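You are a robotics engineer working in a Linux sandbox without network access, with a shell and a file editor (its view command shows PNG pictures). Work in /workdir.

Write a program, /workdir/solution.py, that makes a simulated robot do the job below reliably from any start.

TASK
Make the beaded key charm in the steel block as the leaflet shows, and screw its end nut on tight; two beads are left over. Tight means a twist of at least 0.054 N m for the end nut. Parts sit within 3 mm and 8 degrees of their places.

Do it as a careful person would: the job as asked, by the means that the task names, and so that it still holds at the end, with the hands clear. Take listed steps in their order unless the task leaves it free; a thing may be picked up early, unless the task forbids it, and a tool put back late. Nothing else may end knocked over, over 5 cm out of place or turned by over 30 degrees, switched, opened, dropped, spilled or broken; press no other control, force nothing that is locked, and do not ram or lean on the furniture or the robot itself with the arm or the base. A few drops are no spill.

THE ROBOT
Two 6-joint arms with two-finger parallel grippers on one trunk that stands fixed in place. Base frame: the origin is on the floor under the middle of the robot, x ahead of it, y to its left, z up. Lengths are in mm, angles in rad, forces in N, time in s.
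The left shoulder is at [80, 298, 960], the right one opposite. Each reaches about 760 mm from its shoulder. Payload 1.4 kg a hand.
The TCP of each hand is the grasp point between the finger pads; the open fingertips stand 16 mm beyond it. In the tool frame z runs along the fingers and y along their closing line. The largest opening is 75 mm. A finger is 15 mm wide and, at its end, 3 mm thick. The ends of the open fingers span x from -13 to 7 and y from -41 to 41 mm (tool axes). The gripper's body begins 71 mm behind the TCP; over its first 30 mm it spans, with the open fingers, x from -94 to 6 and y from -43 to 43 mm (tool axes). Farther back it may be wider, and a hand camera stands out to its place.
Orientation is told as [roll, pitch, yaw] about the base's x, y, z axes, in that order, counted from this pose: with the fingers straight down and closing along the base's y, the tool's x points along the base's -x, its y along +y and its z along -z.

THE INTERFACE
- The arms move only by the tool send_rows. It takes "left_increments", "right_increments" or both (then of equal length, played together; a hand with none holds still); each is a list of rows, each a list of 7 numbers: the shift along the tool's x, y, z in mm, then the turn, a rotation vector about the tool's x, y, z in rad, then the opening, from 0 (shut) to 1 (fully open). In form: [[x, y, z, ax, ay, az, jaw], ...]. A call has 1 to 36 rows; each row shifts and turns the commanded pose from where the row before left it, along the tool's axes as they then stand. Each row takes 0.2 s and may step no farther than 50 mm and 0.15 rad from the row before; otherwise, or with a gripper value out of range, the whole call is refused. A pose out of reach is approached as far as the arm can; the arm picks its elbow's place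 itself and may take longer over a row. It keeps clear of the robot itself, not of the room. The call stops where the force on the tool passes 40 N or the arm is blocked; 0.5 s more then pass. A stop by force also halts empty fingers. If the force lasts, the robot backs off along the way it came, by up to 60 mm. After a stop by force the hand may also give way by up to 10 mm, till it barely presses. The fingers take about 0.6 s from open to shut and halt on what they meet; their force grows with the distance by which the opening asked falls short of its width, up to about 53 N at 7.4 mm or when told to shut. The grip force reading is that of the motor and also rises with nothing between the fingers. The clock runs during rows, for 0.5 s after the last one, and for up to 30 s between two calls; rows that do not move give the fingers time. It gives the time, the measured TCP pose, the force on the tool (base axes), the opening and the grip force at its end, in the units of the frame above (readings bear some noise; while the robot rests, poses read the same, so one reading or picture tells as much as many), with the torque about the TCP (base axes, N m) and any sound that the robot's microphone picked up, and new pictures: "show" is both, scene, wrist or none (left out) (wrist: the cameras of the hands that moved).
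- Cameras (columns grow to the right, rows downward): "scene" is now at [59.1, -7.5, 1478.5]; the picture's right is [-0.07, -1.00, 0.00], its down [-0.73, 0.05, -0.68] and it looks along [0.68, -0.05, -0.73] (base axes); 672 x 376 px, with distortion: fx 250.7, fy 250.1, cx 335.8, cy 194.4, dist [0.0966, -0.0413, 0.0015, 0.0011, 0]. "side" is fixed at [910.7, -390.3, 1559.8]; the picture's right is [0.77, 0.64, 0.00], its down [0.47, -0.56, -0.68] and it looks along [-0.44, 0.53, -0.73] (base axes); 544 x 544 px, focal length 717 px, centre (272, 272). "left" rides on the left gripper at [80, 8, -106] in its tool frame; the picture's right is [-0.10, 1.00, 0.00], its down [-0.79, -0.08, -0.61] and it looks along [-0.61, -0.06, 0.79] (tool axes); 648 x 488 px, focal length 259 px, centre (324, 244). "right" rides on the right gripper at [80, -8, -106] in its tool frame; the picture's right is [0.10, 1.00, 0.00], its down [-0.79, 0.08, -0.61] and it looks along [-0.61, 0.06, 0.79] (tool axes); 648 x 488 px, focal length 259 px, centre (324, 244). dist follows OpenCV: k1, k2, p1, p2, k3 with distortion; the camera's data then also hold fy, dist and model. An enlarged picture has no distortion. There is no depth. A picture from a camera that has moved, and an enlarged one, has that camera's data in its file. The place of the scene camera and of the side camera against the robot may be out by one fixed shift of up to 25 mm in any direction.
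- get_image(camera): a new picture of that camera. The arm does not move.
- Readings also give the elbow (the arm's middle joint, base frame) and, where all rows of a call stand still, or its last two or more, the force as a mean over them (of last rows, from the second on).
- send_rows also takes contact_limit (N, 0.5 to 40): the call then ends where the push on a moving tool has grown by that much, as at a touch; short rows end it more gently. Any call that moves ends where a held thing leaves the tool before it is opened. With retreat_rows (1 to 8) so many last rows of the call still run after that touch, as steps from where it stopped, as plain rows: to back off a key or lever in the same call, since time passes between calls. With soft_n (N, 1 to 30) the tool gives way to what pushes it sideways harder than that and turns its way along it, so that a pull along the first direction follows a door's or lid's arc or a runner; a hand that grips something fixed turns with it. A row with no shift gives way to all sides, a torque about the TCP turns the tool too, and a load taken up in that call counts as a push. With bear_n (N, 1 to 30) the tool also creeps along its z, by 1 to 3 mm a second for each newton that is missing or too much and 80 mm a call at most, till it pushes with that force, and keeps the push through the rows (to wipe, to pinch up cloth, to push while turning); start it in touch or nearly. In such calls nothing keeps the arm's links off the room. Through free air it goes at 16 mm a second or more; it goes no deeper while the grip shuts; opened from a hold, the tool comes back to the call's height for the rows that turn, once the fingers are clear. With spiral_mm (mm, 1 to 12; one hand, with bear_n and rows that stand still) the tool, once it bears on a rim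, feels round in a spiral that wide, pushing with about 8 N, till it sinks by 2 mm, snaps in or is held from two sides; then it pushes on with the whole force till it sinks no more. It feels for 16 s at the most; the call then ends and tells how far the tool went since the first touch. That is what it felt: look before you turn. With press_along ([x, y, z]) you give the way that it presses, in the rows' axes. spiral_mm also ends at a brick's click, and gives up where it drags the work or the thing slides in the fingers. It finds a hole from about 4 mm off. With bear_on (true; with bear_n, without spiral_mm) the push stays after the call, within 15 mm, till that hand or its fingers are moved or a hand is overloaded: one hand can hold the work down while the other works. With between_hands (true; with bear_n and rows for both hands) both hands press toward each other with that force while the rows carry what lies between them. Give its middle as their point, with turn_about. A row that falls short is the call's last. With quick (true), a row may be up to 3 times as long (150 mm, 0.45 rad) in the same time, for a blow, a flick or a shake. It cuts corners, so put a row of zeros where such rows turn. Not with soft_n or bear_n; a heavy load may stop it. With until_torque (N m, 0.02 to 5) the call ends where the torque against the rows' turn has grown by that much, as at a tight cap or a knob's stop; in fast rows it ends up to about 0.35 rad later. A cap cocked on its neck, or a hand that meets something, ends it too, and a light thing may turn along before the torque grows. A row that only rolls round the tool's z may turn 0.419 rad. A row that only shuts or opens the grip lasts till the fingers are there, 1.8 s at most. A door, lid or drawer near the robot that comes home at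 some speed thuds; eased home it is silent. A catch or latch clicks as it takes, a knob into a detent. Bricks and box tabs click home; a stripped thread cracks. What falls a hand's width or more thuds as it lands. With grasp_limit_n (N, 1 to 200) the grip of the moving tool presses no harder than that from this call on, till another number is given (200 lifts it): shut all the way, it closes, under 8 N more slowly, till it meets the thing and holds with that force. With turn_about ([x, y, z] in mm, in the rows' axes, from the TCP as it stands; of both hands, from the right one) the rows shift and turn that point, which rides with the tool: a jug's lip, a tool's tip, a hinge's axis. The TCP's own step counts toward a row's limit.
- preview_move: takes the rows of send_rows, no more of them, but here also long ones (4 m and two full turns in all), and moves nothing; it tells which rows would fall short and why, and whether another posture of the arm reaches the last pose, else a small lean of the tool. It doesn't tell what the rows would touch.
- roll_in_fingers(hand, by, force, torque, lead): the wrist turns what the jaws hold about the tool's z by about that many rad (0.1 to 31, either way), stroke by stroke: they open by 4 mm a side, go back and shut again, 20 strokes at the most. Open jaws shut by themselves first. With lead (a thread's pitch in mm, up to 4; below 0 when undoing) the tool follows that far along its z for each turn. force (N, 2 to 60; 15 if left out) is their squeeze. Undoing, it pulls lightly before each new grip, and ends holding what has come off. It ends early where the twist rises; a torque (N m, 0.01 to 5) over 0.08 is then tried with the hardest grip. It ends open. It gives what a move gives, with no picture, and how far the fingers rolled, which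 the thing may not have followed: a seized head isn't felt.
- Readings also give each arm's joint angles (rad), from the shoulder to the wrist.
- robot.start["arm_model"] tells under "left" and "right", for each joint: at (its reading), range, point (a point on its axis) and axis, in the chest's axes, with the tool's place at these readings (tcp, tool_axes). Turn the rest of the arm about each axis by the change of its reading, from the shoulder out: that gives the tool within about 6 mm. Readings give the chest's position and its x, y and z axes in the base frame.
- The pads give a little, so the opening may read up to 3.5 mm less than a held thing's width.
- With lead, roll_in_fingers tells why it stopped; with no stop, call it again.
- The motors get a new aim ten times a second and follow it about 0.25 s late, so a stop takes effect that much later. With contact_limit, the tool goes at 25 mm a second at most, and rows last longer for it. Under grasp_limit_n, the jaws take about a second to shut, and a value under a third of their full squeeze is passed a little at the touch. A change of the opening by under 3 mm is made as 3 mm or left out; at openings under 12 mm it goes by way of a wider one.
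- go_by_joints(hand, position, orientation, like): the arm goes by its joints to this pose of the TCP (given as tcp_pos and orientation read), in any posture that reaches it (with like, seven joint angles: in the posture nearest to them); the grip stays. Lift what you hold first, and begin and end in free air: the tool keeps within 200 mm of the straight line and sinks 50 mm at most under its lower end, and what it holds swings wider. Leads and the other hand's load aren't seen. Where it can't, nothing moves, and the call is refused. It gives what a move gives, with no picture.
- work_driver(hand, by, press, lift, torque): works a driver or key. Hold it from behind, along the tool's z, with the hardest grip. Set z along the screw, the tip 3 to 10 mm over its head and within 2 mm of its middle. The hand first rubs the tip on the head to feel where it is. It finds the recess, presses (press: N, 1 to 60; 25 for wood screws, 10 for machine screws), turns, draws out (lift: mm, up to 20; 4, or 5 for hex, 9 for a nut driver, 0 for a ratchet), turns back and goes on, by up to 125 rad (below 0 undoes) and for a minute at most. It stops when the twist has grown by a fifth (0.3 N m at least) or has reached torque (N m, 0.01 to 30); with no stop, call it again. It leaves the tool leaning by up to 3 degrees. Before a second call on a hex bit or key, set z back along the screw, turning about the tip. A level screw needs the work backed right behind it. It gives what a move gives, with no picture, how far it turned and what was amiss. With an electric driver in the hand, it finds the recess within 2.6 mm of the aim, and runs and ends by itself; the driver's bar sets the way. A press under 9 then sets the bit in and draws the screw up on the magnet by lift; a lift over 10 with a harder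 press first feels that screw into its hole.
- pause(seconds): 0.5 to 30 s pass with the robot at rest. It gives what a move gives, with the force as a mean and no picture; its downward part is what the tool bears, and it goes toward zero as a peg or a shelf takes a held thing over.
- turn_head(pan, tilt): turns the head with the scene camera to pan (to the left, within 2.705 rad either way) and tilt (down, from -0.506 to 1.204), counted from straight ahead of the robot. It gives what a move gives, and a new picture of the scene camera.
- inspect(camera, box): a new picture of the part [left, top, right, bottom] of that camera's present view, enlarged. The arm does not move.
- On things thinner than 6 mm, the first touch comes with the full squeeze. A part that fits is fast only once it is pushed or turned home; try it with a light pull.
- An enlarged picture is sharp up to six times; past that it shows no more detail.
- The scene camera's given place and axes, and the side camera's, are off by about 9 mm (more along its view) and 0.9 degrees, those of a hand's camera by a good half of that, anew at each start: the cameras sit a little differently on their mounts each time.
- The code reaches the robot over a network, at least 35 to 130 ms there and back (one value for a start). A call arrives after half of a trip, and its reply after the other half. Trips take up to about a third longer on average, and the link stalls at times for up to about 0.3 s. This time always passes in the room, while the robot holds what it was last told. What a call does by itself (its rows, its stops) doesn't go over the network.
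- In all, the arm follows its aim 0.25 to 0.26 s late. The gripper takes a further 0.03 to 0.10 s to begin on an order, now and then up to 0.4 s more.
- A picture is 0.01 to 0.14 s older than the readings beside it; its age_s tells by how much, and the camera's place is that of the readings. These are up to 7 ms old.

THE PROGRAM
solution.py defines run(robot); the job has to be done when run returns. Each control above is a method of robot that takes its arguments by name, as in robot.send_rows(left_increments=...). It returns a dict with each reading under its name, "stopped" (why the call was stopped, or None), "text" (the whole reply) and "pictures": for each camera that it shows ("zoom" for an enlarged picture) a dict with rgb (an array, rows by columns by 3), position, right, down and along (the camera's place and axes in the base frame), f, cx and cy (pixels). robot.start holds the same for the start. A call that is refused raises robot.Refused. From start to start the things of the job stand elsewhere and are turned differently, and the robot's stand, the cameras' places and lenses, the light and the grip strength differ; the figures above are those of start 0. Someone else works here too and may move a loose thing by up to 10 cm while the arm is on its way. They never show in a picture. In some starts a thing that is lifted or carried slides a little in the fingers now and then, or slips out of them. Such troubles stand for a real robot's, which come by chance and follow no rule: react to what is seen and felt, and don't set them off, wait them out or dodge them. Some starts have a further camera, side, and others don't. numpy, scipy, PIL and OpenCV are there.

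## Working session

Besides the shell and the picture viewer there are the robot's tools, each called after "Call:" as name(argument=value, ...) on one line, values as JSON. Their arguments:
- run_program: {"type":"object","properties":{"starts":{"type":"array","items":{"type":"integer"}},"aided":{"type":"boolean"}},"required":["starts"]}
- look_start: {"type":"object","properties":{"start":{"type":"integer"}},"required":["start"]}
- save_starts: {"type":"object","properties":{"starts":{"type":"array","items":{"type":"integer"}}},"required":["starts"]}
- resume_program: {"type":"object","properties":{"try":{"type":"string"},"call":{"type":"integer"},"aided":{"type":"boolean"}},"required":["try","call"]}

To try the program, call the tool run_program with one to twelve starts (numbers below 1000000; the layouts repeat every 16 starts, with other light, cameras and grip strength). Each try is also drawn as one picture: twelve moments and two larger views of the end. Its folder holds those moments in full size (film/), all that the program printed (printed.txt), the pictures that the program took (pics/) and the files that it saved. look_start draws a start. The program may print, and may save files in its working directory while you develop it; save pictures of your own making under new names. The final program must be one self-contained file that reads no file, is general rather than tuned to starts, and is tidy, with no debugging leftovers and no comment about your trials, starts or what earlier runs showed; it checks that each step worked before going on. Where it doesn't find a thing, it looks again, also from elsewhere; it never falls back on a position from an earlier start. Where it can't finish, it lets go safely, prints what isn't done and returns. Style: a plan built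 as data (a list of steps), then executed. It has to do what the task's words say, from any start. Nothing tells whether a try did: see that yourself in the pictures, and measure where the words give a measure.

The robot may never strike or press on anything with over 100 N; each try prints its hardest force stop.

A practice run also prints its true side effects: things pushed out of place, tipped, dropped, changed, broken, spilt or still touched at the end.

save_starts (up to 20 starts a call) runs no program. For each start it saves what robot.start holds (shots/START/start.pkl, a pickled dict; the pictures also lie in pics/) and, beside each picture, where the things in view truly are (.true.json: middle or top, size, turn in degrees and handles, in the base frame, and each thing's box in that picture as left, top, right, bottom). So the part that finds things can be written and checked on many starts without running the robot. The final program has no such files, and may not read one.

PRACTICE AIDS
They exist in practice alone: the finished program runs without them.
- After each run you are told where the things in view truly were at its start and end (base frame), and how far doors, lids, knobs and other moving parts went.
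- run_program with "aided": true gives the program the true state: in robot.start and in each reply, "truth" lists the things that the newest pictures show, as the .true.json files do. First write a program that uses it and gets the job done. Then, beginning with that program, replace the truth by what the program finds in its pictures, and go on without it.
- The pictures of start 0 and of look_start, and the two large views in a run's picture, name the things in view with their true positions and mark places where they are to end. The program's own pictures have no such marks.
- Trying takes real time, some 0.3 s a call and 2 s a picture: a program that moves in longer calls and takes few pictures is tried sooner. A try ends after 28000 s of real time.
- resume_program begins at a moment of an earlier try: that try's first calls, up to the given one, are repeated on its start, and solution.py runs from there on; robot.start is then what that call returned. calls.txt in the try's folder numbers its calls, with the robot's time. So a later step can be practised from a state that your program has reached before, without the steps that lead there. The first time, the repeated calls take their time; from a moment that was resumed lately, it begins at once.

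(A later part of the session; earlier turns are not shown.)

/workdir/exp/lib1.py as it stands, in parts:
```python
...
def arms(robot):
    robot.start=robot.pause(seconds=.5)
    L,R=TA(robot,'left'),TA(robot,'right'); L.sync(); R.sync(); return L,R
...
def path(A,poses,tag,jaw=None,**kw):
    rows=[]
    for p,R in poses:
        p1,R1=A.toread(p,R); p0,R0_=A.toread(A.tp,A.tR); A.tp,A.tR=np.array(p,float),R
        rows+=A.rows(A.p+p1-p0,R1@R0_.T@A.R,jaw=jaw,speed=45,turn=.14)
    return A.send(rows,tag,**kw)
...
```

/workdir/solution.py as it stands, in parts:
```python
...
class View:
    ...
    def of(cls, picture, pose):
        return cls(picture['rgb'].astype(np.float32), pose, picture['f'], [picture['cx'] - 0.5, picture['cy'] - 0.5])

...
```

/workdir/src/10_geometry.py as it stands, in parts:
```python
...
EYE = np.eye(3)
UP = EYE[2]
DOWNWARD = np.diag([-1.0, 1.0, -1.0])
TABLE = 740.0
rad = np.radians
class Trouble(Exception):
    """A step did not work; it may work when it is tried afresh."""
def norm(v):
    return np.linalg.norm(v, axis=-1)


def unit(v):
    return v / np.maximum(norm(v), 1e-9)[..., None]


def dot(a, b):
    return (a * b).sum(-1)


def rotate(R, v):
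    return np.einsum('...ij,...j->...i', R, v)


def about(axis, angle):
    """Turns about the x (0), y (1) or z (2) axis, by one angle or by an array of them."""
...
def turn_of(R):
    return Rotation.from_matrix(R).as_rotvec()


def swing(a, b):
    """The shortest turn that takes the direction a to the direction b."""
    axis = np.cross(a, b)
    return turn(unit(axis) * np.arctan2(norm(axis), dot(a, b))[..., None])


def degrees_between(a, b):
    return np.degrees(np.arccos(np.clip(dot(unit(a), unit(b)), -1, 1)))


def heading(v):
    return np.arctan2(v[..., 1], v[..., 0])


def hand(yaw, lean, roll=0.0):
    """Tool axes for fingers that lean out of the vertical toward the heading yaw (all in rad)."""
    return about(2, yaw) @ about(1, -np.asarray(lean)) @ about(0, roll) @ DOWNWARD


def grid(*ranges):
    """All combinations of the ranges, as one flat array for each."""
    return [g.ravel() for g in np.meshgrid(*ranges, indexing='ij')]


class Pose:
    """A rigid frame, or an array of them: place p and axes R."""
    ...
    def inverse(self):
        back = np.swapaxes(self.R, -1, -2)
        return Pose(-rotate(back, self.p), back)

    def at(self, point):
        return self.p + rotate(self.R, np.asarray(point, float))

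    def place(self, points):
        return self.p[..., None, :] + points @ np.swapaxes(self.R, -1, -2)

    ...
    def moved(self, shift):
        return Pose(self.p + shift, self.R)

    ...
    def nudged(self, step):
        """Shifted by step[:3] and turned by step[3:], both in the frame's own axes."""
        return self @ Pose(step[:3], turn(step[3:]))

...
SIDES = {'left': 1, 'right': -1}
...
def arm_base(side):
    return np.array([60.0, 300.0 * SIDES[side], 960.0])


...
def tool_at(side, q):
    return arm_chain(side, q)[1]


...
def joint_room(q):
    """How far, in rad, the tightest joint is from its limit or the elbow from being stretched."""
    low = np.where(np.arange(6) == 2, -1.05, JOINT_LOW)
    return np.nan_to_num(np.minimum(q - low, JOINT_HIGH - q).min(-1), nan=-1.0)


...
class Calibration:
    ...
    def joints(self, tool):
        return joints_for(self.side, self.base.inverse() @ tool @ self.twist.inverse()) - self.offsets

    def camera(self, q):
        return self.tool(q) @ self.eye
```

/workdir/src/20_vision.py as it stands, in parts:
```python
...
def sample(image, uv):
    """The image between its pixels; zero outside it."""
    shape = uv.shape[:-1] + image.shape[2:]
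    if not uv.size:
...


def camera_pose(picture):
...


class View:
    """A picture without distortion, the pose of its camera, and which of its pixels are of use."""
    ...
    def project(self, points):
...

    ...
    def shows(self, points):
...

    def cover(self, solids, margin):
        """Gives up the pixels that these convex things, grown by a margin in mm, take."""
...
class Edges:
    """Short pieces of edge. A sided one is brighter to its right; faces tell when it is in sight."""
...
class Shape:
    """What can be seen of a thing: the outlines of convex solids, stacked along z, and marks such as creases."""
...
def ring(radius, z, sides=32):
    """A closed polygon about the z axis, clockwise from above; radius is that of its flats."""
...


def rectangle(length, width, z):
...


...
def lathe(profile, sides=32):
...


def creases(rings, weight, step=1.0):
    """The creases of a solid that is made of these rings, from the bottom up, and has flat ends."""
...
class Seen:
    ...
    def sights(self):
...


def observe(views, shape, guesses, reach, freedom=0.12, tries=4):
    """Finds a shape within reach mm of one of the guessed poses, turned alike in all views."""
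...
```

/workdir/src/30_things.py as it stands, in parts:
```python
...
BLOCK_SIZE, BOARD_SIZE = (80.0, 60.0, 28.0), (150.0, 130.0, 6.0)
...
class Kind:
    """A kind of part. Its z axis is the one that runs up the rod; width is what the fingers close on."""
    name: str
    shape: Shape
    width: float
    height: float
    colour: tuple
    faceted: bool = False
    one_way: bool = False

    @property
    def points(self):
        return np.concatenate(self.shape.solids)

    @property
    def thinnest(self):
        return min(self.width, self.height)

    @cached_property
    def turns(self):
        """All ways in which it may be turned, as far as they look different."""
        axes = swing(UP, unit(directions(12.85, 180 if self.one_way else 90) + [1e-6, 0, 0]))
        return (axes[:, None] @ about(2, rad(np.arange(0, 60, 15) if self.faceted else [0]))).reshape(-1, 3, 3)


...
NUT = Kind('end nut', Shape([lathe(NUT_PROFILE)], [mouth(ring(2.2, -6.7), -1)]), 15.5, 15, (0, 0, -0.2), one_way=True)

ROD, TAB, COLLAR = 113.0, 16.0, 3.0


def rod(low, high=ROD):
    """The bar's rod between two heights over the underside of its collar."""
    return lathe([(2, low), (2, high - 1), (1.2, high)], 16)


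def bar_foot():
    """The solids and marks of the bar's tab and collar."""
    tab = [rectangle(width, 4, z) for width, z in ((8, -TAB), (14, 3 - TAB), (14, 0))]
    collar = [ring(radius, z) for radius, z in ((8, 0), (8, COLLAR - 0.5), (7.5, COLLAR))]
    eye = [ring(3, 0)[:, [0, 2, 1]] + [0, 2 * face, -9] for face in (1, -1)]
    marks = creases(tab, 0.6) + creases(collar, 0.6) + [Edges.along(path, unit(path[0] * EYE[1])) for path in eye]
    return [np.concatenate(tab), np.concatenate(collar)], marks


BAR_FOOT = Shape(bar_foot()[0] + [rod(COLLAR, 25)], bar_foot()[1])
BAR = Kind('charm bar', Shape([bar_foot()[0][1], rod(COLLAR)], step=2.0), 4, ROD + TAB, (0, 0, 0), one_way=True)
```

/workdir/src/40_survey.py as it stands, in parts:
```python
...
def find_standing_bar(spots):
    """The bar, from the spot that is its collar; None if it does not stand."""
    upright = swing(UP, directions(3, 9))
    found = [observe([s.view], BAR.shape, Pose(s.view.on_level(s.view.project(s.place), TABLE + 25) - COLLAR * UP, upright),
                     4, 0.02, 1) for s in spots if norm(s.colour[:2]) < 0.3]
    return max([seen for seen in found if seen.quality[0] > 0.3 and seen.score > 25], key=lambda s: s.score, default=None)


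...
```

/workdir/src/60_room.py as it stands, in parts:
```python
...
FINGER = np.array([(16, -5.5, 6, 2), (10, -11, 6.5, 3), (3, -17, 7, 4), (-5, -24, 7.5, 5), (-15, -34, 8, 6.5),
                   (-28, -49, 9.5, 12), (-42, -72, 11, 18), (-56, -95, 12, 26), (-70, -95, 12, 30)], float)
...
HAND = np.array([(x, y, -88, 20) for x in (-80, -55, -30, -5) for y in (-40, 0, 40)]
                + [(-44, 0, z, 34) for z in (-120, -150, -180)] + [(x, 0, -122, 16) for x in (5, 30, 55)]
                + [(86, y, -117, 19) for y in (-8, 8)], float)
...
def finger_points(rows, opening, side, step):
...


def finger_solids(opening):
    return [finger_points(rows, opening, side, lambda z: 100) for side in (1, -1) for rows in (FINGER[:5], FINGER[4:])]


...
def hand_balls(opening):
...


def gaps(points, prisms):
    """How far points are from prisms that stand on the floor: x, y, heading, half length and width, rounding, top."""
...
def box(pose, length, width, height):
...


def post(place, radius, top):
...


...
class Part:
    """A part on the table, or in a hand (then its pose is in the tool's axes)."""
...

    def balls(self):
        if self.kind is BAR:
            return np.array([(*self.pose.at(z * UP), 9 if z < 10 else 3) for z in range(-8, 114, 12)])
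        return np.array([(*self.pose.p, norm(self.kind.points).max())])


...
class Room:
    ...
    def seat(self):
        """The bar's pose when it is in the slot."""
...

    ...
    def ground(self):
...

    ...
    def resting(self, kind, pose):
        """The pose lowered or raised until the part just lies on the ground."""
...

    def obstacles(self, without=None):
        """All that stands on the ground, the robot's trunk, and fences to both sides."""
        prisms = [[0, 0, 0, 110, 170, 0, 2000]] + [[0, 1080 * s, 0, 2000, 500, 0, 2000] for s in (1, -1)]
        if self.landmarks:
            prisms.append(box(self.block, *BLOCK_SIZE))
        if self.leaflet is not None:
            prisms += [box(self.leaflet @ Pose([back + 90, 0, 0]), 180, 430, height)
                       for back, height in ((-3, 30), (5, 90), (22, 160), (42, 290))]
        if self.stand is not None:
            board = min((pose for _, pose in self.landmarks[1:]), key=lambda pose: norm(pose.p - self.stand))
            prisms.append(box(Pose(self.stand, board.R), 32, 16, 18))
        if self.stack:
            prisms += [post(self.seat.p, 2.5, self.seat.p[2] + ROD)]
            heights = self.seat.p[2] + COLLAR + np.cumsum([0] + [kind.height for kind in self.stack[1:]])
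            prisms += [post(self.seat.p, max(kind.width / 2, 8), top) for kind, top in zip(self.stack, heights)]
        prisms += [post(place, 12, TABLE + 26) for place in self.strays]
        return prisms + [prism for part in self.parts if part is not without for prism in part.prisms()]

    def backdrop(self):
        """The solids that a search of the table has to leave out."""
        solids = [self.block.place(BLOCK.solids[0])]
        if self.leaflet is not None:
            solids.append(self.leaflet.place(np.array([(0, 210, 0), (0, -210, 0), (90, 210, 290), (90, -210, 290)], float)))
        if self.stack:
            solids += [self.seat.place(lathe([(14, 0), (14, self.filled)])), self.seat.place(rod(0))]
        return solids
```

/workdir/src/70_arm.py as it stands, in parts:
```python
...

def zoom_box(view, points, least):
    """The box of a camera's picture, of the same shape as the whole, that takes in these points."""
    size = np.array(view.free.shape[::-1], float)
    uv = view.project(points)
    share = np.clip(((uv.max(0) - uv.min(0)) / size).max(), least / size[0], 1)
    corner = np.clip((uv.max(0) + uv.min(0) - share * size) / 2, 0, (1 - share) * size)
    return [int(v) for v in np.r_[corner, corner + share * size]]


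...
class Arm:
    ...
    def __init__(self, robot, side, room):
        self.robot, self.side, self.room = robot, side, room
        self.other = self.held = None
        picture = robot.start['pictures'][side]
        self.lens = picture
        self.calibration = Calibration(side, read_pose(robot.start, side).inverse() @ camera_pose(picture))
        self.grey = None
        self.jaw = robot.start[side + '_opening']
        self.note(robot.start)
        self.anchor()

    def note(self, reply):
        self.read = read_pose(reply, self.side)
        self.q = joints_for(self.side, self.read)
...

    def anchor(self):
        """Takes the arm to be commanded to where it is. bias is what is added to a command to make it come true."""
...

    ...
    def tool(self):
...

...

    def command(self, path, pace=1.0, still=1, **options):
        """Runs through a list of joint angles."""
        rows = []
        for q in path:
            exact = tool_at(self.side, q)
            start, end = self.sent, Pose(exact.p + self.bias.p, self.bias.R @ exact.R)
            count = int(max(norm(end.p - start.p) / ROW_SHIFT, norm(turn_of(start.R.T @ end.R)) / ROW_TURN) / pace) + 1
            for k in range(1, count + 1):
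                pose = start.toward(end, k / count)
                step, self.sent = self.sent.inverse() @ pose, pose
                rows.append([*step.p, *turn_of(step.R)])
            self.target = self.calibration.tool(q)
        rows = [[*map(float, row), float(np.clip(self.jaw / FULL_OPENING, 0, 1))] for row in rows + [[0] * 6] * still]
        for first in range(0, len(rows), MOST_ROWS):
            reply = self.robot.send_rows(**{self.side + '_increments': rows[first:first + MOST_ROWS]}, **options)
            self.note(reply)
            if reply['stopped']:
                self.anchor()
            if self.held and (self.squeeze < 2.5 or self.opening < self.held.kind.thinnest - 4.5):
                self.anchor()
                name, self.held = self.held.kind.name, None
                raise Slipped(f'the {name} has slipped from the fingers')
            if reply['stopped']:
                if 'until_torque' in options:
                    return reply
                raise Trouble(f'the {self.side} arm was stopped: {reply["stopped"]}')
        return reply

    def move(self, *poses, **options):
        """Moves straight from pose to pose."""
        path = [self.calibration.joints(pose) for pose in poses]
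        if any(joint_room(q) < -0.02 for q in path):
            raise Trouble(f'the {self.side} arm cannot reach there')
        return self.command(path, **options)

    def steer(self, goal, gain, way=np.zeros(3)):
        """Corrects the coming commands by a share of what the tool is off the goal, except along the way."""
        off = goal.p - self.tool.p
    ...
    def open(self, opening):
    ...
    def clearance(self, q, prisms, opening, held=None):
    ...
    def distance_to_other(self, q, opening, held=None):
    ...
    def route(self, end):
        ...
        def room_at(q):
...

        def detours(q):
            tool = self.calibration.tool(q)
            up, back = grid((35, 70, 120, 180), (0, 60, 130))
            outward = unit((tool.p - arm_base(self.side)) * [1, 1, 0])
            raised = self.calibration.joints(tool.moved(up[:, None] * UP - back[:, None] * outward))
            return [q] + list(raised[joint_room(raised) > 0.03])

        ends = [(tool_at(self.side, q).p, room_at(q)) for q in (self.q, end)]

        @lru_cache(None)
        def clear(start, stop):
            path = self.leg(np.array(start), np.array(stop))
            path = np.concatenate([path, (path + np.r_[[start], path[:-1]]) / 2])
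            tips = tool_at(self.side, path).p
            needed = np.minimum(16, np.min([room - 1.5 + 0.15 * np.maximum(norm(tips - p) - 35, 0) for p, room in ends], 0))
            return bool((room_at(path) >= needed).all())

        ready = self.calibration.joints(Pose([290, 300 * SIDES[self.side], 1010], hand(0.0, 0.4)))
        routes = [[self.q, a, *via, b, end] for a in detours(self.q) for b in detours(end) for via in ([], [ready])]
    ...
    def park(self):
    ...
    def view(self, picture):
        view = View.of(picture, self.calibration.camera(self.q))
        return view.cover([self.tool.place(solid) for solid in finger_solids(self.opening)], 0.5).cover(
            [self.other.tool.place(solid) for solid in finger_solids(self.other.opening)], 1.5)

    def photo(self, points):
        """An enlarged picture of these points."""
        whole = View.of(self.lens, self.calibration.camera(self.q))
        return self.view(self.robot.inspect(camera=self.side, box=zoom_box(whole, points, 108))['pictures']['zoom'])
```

```bash
cd /workdir; python - <<'EOF'
import re
p='src/30_things.py'; s=open(p).read()
i=s.index('ROD, TAB, COLLAR')
s=s[:i]+'''ROD, TAB, COLLAR = 113.0, 16.0, 3.0


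def rod(low, high=ROD):
    """The bar's rod between two heights over the underside of its collar."""
    return lathe([(2, low), (2, high - 1), (1.2, high)], 16)


def bar_shape(length):
    """The bar's tab, its collar and so much of its rod."""
    tab = [rectangle(width, 4, z) for width, z in ((8, -TAB), (14, 3 - TAB), (14, 0))]
    collar = [ring(radius, z) for radius, z in ((8, 0), (8, COLLAR - 0.5), (7.5, COLLAR))]
    eye = [ring(3, 0)[:, [0, 2, 1]] + [0, 2 * face, -9] for face in (1, -1)]
    marks = creases(tab, 0.6) + creases(collar, 0.6) + [Edges.along(path, unit(path[0] * EYE[1])) for path in eye]
    return Shape([np.concatenate(tab), np.concatenate(collar), rod(COLLAR, length)], marks)


BAR = Kind('charm bar', bar_shape(ROD), 4, ROD + TAB, (0, 0, 0), one_way=True)
BAR_FOOT = bar_shape(30)
STANDING_BAR = Shape(BAR.shape.solids[1:], step=2.0)
OPEN_SLOT = Shape([rectangle(16, 4.5, 0)], dark=True)
'''
open(p,'w').write(s)
p='src/40_survey.py'; s=open(p).read()
s=s.replace("found = [observe([s.view], BAR.shape, Pose(","found = [observe([s.view], STANDING_BAR, Pose(")
open(p,'w').write(s)

p='src/60_room.py'; s=open(p).read()
s=s.replace('''        if self.landmarks:
            prisms.append(box(self.block, *BLOCK_SIZE))
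''','''        if self.landmarks:
            prisms.append(box(self.block, *BLOCK_SIZE))
        if not self.parts:
            prisms += [box(pose, *BOARD_SIZE[:2], 150) for _, pose in self.landmarks[1:] if not self.stack]
''')
s=s.replace('''    def obstacles(self, without=None):
        """All that stands on the ground, the robot's trunk, and fences to both sides."""''','''    def grounded(self, kind, seen, doubt):
        """Where on the last line of sight a part lies, by its size (good to doubt mm), the other views and the ground."""
        R = seen.poses.R[0]
        if kind is not BAR and abs(R[2, 2]) > np.cos(rad(9)):
            R = swing(R[:, 2], np.sign(R[2, 2]) * UP) @ R
        places = Pose(seen.poses.p[-1] + np.arange(-30, 30, 0.25)[:, None] * seen.sights[-1], R)
        off = places.p[:, None] - seen.poses.p
        along = dot(off, seen.sights)
        misfit = ((along / doubt) ** 2 + (dot(off, off) - along ** 2) / 0.6 ** 2).sum(1)
        height = (places.p - self.resting(kind, places).p)[:, 2]
        return places[(misfit + np.minimum((height / 1.2) ** 2, 9)).argmin()]

    def grey(self, views):
        """The colour of the bare table in these views."""
        x, y = grid(np.arange(-150, 111, 10), np.arange(-400, 401, 10))
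        points = self.block.p + np.stack([x, y, 0 * x], 1)
        points = points[gaps(points, self.ground()[1:]) > 12]
        return np.median(np.concatenate([sample(view.rgb, view.project(points))[view.shows(points)] for view in views]), 0)

    def obstacles(self, without=None):
        """All that stands on the ground, the robot's trunk, and fences to both sides."""''')
s=s.replace('''    def balls(self):
        if self.kind is BAR:''','''    @property
    def standing(self):
        return self.kind is BAR and self.pose.z[2] > 0.9

    @property
    def middle(self):
        return self.pose.at(45 * UP * (self.kind is BAR))

    def balls(self):
        if self.kind is BAR:''')
s=s.replace('''    def backdrop(self):''','''    def rod_top(self):
        """The upper end of the rod with the beads that are near it; its origin is the rod's tip."""
        solids, marks, low = [], [], COLLAR - ROD
        for kind in self.stack[1:]:
            if low > -45:
                solids += [solid + (low + kind.height / 2) * UP for solid in kind.shape.solids]
            low += kind.height
        return Shape(solids + [rod(max(low, -40), 0)], marks)

    def backdrop(self):''')
s=s.replace("solids, marks, low = [], [], COLLAR - ROD","solids, low = [], COLLAR - ROD").replace("[rod(max(low, -40), 0)], marks)","[rod(max(low, -40), 0)])")
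open(p,'w').write(s)

p='src/70_arm.py'; s=open(p).read()
s=s.replace('''        self.note(robot.start)
        self.anchor()
''','''        self.note(robot.start)
        self.anchor()
        if norm(turn_of(self.read.R @ DOWNWARD)) < 0.08:
            self.sent = Pose(self.read.p, DOWNWARD)
''')
s=s.replace('''            if self.held and (self.squeeze < 2.5 or self.opening < self.held.kind.thinnest - 4.5):
                self.anchor()
                name''','''            if self.held and not self.grips(self.held.kind):
                name''')
s=s.replace('''    def command(self, path,''','''    def grips(self, kind):
        return self.squeeze > 2.5 and self.opening > 0.25 * kind.thinnest

    def command(self, path,''')
s=s.replace('''            raise Trouble(f'the {self.side} arm cannot reach there')
        return self.command(path, **options)
''','''            raise Trouble(f'the {self.side} arm cannot reach there')
        if self.distance_to_other(np.array(path), self.opening, self.held).min() < 12:
            self.other.park()
        return self.command(path, **options)
''')
s=s.replace('''        ends = [(tool_at(self.side, q).p, room_at(q)) for q in (self.q, end)]
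''','''        ends = [(tool_at(self.side, q).p, room_at(q)) for q in (self.q, end)]
        if ends[1][1] < 0:
            return None
''')
s=s.replace('''        view = View.of(picture, self.calibration.camera(self.q))
        return view.cover([self.tool.place(solid) for solid in finger_solids(self.opening)], 0.5).cover(
            [self.other.tool.place(solid) for solid in finger_solids(self.other.opening)], 1.5)
''','''        """A picture of this hand's camera, without the hand's own fingers and the other hand's nearer one."""
        view = View.of(picture, self.calibration.camera(self.q))
        nearer = np.sign(self.other.tool.local(view.pose.p)[1])
        view.cover([self.tool.place(solid) for side in (1, -1) for solid in finger_solids(self.opening, side)], 0.5)
        return view.cover([self.other.tool.place(solid) for solid in finger_solids(self.other.opening, nearer)], 1.5)
''')
s=s.replace('''def zoom_box(view, points, least):
    """The box of a camera's picture, of the same shape as the whole, that takes in these points."""
    size = np.array(view.free.shape[::-1], float)
    uv = view.project(points)
    share = np.clip(((uv.max(0) - uv.min(0)) / size).max(), least / size[0], 1)
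''','''def zoom_box(lens, uv, least):
    """The box of a camera's picture, of the same shape as the whole, that takes in these pixels."""
    size = np.array(lens['rgb'].shape[1::-1], float)
    share = np.clip(((uv.max(0) - uv.min(0)) / size).max(), least / size[0], 1)
''')
s=s.replace('''        whole = View.of(self.lens, self.calibration.camera(self.q))
        return self.view(self.robot.inspect(camera=self.side, box=zoom_box(whole, points, 108))['pictures']['zoom'])
''','''        uv = View.of(self.lens, self.calibration.camera(self.q)).project(points)
        return self.view(self.robot.inspect(camera=self.side, box=zoom_box(self.lens, uv, 108))['pictures']['zoom'])


class Head:
    """The head and its camera; error is how that camera truly sits against its given pose."""

    def __init__(self, robot):
        self.robot, self.error = robot, np.zeros(6)
        self.lens = self.aimed = None

    def aim(self, pan, tilt):
        if self.aimed != (pan, tilt):
            self.aimed, self.lens = (pan, tilt), self.robot.turn_head(pan=pan, tilt=tilt)['pictures']['scene']

    @property
    def given(self):
        return camera_pose(self.lens)

    def photo(self, point, width):
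        """An enlarged picture round a point; width is that of the view over its distance."""
        lens, pose = self.lens, self.given.nudged(self.error)
        flat = pose.local(point)[:2] / pose.local(point)[2]
        flat = flat * np.polyval([lens['dist'][1], lens['dist'][0], 1], dot(flat, flat))
        part = zoom_box(lens, lens['f'] * flat[None] + [lens['cx'], lens['cy']], width * lens['f'])
        return View.of(self.robot.inspect(camera='scene', box=part)['pictures']['zoom'], pose)
''')
open(p,'w').write(s)
p='src/60_room.py'; s=open(p).read()
s=s.replace('''def finger_solids(opening):
    return [finger_points(rows, opening, side, lambda z: 100) for side in (1, -1) for rows in (FINGER[:5], FINGER[4:])]''','''def finger_solids(opening, side):
    return [finger_points(rows, opening, side, lambda z: 100) for rows in (FINGER[:5], FINGER[4:])]''')
open(p,'w').write(s)
EOF
cat > src/80_plan.py <<'EOF'


# ---------------------------------------------------------------------------------- choosing grips and poses

# Where between the fingers the middle of a part may lie, from the safest hold to the shallowest (tool axes).
HOLDS = np.array([(0, 0, 9), (1, 0, 11), (2, 0, 12.5), (3.3, 0, 14), (4.3, 0, 15)])
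HOLD_COST = np.array([0, 0.1, 0.4, 1.0, 2.2])
FLIP = Pose(np.zeros(3), about(0, np.pi))
HOVER = 11.0
RELAY_COST = 3.5
FIRST_TURN = rad(70)


def reach_cost(arm, tool):
    room = joint_room(arm.calibration.joints(tool))
    return np.where(room > 0.07, (np.maximum(0.3 - room, 0) / 0.17) ** 2, np.inf)


def excess(value, free, scale):
    return (np.maximum(value - free, 0) / scale) ** 2


def lean_of(tool):
    return np.degrees(np.arctan2(-tool.R[..., 2, 0], -tool.R[..., 2, 2]))


def low_end(kind):
    """How far under its origin a part ends."""
    return -kind.points[:, 2].min()


def closing_lines(part):
    """The ways to close on a part: tool axes, the point between the fingers, the width there and a cost."""
    kind, pose = part.kind, part.pose
    level = swing(UP, unit(pose.z + [1e-6, 0, 0])) @ about(2, heading(pose.z))
    across = level @ hand(*grid(rad(np.arange(0, 360, 10)), rad(np.arange(-180, 180, 7.5))))
    if kind is BAR:
        return [(across, pose.at(z * UP), kind.width, cost) for z, cost in ((48, 0), (90, 2))]
    flip, spin = grid(rad([90, -90]), rad(np.arange(0, 360, 15)))
    return [(across, pose.p, 2 * norm(kind.points[:, :2]).max(), 0), (level @ about(2, spin) @ about(0, flip), pose.p, kind.height, 1)]


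def grips(arm, part, ground, obstacles):
    """All ways in which an arm can take a part: the tool's poses, the openings and what speaks against each."""
    found = []
    for axes, centre, width, cost in closing_lines(part):
        axes = axes[(axes[:, 2, 2] < -0.6) & (np.abs(axes[:, 2, 1]) < 0.45)]
        axes = axes[np.isfinite(reach_cost(arm, Pose(centre - rotate(axes, HOLDS[1]), axes)))]
        tools = Pose(centre - rotate(axes[:, None], HOLDS), axes[:, None])
        cost = cost + HOLD_COST + reach_cost(arm, tools) + reach_cost(arm, tools.moved(60 * UP)) + (axes[:, None, 2, 1] / 0.2) ** 2

        def clear(tools, opening, prisms):
            balls = hand_balls(round(opening))
            return (gaps(tools.place(balls[:, :3]), prisms) - balls[:, 3]).min(-1)

        cost[clear(tools, width, ground) < 0.8] = np.inf
        best = np.arange(len(axes)), cost.argmin(1)
        tools, cost = tools[best][np.isfinite(cost[best])], cost[best][np.isfinite(cost[best])]
        for gap, narrow in ((6.5, 0), (3.5, 1.2)):
            room = np.minimum(*(clear(tools, opening, obstacles) for opening in (width, width + 2 * gap)))
            fits = (room > 1.5) & (clear(tools, width + 2 * gap, ground) > 0.5)
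            found.append((tools.p[fits], tools.R[fits], np.full(fits.sum(), width + 2 * gap),
                          (cost + narrow + excess(-room, -7, 4))[fits]))
    places, axes, openings, costs = map(np.concatenate, zip(*found))
    return Pose(places, axes), openings, costs


def deliveries(arm, kind, holds):
    """For parts that lie so in the tool: the tool's poses over the place where they go, and their costs."""
    spins = about(2, rad([0, 180] if kind is BAR else np.arange(0, 360, 10)))
    places = arm.room.seat @ Pose((HOVER + low_end(kind) + ROD * (kind is not BAR)) * UP, spins)
    if not kind.one_way:
        places = Pose(places.p[0], np.concatenate([places.R, places.R @ FLIP.R]))
    tools = places[None] @ holds.inverse()[:, None]
    cost = np.full(tools.p.shape[:-1], np.inf)
    likely = (np.abs(tools.R[..., 2, 1]) < 0.3) & (lean_of(tools) > -35) & (lean_of(tools) < 105)
    over, under = tools[likely], tools[likely].moved(-30 * UP)
    cost[likely] = (reach_cost(arm, over) + reach_cost(arm, under) + excess(np.abs(lean_of(over) - 40), 10, 20)
                    + 0.3 * ((heading(-over.R[..., 0] + over.z) / rad(40) + 1.2 * SIDES[arm.side]) ** 2)
                    + np.where(under.at(HAND[-1, :3])[:, 2] < TABLE + 40, np.inf, 0))
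    if kind is NUT:
        cost[likely] += reach_cost(arm, under.turned(about(2, -FIRST_TURN), arm.room.seat.p))
    return tools, cost


def direct_costs(arm, part, ground, obstacles):
    """The grips on a part, and what each costs with the part taken straight to its place."""
    tools, openings, costs = grips(arm, part, ground, obstacles)
    return tools, openings, costs, costs + deliveries(arm, part.kind, tools.inverse() @ part.pose)[1].min(1, initial=np.inf)


def free_spots(arm):
    """A few places on bare, even ground where the arm can put a part down."""
    room = arm.room
    x, y = grid(np.arange(-135, 61, 15), np.arange(-330, 331, 15))
    points = room.block.p + np.stack([x, y, 0 * x], 1)
    distance = norm((points - arm_base(arm.side))[:, :2])
    even = np.abs(gaps(points * [1, 1, 0], room.ground()[1:])) > 26
    space = np.minimum(gaps(points, room.obstacles()), 75)
    merit, spots = np.where(even & (space > 35), space - 0.4 * np.abs(distance - 350), -np.inf), []
    while len(spots) < 3 and np.isfinite(merit.max()):
        spots.append(points[merit.argmax()])
        merit[norm(points - spots[-1]) < 65] = -np.inf
    return [np.r_[spot[:2], room.level(spot)] for spot in spots]


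@lru_cache(maxsize=2000)
def prospect(arm, kind, spot, yaw, tilt):
    """What it will cost to take a part to its place from a spot, where its axis has this heading and tilt."""
    part = Part(kind, arm.room.resting(kind, Pose(spot, about(2, rad(yaw)) @ about(1, rad(tilt)))))
    floor = [[0, 0, 0, 3000, 3000, 0, spot[2]]]
    return direct_costs(arm, part, floor, [post(spot, 1, 0)])[3].min(initial=12.0)


def set_down(arm, kind, holds):
    """The best way to put a part down that lies in the tool in one of these ways, to take it afresh.

    Gives the cost for each of the holds, and the tool's pose.
    """
    room, axes = arm.room, hand(*grid(rad(np.arange(0, 360, 15)), rad(np.arange(-30, 46, 15))))
    best, poses = np.full(len(holds), np.inf), [None] * len(holds)
    turned = axes @ holds.R[:, None]
    tilt = degrees_between(turned[..., 2], UP)
    rest = np.round(tilt / 90) * 90
    which, how = np.nonzero((np.abs(tilt - rest) < 17) & ((rest == 90) | (kind is not BAR)))
    tilt, rest, turned = tilt[which, how], rest[which, how], turned[which, how]
    yaw = np.round(np.degrees(heading(turned[..., 2])) / 15) * 15 % (360 if kind.one_way else 180) * (rest == 90)
    balls = hand_balls(round(kind.width + 12))
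    for spot in free_spots(arm):
        tools = room.resting(kind, Pose(spot, turned)).moved(UP) @ holds[which].inverse()
        drop = np.maximum(spot[2] + 1 - (tools.place(balls[:, :3])[..., 2] - balls[:, 3]).min(-1), 0)
        tools = tools.moved(drop[:, None] * UP)
        cost = reach_cost(arm, tools) + reach_cost(arm, tools.moved(50 * UP)) + (drop / 3) ** 2 + ((tilt - rest) / 17) ** 2
        for k in np.flatnonzero(cost < 8):
            cost[k] += prospect(arm, kind, tuple(spot), yaw[k], rest[k] if kind.one_way else rest[k] % 180)
            if cost[k] < best[which[k]] and arm.clearance(arm.calibration.joints(tools[k]), room.obstacles(), kind.width + 12) > 6:
                best[which[k]], poses[which[k]] = cost[k], tools[k]
    return best, poses


@dataclass
class Grip:
    arm: Arm
    part: Part
    tool: Pose
    opening: float
    cost: float

    @property
    def way(self):
        """The direction of approach: as nearly downward as the fingers can slide past the part."""
        closing = self.tool.R[:, 1]
        return unit(closing * closing[2] - UP)

    def before(self, distance):
        return self.tool.moved(-distance * self.way)


def best_grip(arms, parts, like=None):
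    """The best grip on one of these parts, with a preference for one like an earlier choice."""
    room, options = arms[0].room, []
    found = [(arm, part, *direct_costs(arm, part, room.ground(), room.obstacles(part))) for arm in arms for part in parts]
    best_direct = min(direct.min(initial=np.inf) for *_, direct in found)
    for arm, part, tools, openings, costs, totals in found:
        if best_direct > RELAY_COST + 1 and len(tools):
            some = np.argsort(costs + 0.3 * np.cos(np.arange(len(costs))))[:120]
            onward = set_down(arm, part.kind, tools[some].inverse() @ part.pose)[0]
            totals[some] = np.minimum(totals[some], costs[some] + RELAY_COST + onward)
        if like is not None and len(tools):
            totals = totals + np.minimum(norm(turn_of(tools.R @ like.tool.R.T)) + (arm is not like.arm), 1)
        options += [Grip(arm, part, tools[k], openings[k], totals[k]) for k in np.argsort(totals)[:1]]
    grip = min(options, key=lambda grip: grip.cost, default=None)
    if grip is None or not np.isfinite(grip.cost):
        raise Trouble(f'no hand can get hold of the {parts[0].kind.name}')
    return grip


def viewpoint(arm, point, beside, angle, slope, near):
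    """A pose from which the arm's camera has a free view of a point.

    It looks down by about slope degrees, and about angle degrees off the line of sight beside; near are joint angles.
    """
    yaw, lean, distance = grid(rad(np.arange(-150, 151, 10)), rad(np.arange(-15, 76, 7.5)), (200, 240, 290, 350))
    axes = hand(yaw, lean)
    sight = rotate(axes, about(1, rad(-21))[:, 2])
    tools = Pose(point - distance[:, None] * sight - rotate(axes, arm.calibration.eye.p), axes)
    q = arm.calibration.joints(tools)
    cost = (reach_cost(arm, tools) + ((degrees_between(sight, beside) - angle) / (0.3 * angle)) ** 2 + ((distance - 200) / 90) ** 2
            + ((90 - degrees_between(sight, -UP) - slope) / 15) ** 2 + np.nan_to_num(np.abs(q - near).max(1)))
    prisms = arm.room.ground() + arm.room.obstacles()
    order = np.argsort(cost)[:min(np.isfinite(cost).sum(), 400)]
    for k in order:
        line = point - np.arange(45, distance[k], 12)[:, None] * sight[k]
        theirs, radii = arm.other.balls(arm.other.q, arm.other.opening)
        if (arm.clearance(q[k], prisms, arm.jaw) > 22 and gaps(line, prisms).min() > 11
                and (not arm.other.held or arm.distance_to_other(q[k], arm.jaw) > 35 and (cdist(line, theirs) - radii).min() > 13)):
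            return tools[k]
    raise Trouble(f'the {arm.side} hand finds no free view')


def stations(arm, count=6):
    """Joint angles of very different poses, high over the table, from which the camera shows the block and a board."""
    sign, block = SIDES[arm.side], arm.room.block.p
    board = max((pose.p for _, pose in arm.room.landmarks[1:]), key=lambda p: sign * p[1])
    x, y, z, yaw, lean, roll = grid(np.arange(240, 481, 40), sign * np.arange(-40, 321, 60), (945, 1010),
                                    rad(np.arange(-120, 121, 20)), rad(np.arange(0, 61, 15)), rad([-15, 0, 15]))
    tools = Pose(np.stack([x, y, z], 1), hand(yaw, lean, roll))
    q, cameras = arm.calibration.joints(tools), tools @ arm.calibration.eye
    usable = (joint_room(q) > 0.15) & (x < block[0] + 20)
    for point, margin in ((block, 0.17), (board, 0.13)):
        local = cameras.inverse().at(point)
        u, v = (local[:, :2] / local[:, 2:]).T
        usable &= (local[:, 2] > 0) & (np.abs(u) < 1) & (np.abs(v + 0.55) < 0.39 - margin) & (norm(local) < 430)
        usable &= unit(point - cameras.p)[:, 2] < -0.5
    q, weight = q[usable], np.array([1.5, 1.5, 1.5, 1, 1, 0.6])
    if len(q) < count:
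        raise Trouble(f'the {arm.side} hand cannot be brought to see the block')
    chosen, tour = [q[norm((q - q.mean(0)) * weight).argmax()]], [arm.q]
    while len(chosen) < count:
        chosen.append(q[cdist(q * weight, np.array(chosen) * weight).min(1).argmax()])
    while chosen:
        tour.append(chosen.pop(np.abs(np.array(chosen) - tour[-1]).max(1).argmin()))
    return tour[1:]


def stroke(arm, nut):
    """The tool's pose at the start of the longest clockwise stroke that the arm can make on the nut, and its angle."""
    step, prisms, options = rad(5), arm.room.ground() + arm.room.obstacles(), []
    for lean in (42, 35, 50, 25):
        axes = hand(np.arange(np.pi, -np.pi, -step), rad(lean))
        tools = Pose(nut - rotate(axes, [0, 0, 10.5]), axes)
        q = arm.calibration.joints(tools)
        usable = joint_room(q) > 0.14
        usable[usable] = arm.clearance(q[usable], prisms, 40) > 9
        ends = np.flatnonzero(np.diff(np.r_[0, usable, 0])).reshape(-1, 2)
        for first, last in ends:
            spare = max(last - first - 27, 0)
            options.append((tools[first + spare // 2], (last - first - 1 - spare) * step, abs(lean - 42) / 60))
    if not options:
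        return None, 0.0
    return max(options, key=lambda option: option[1] - option[2])[:2]
EOF
```

```text
(no output)
```

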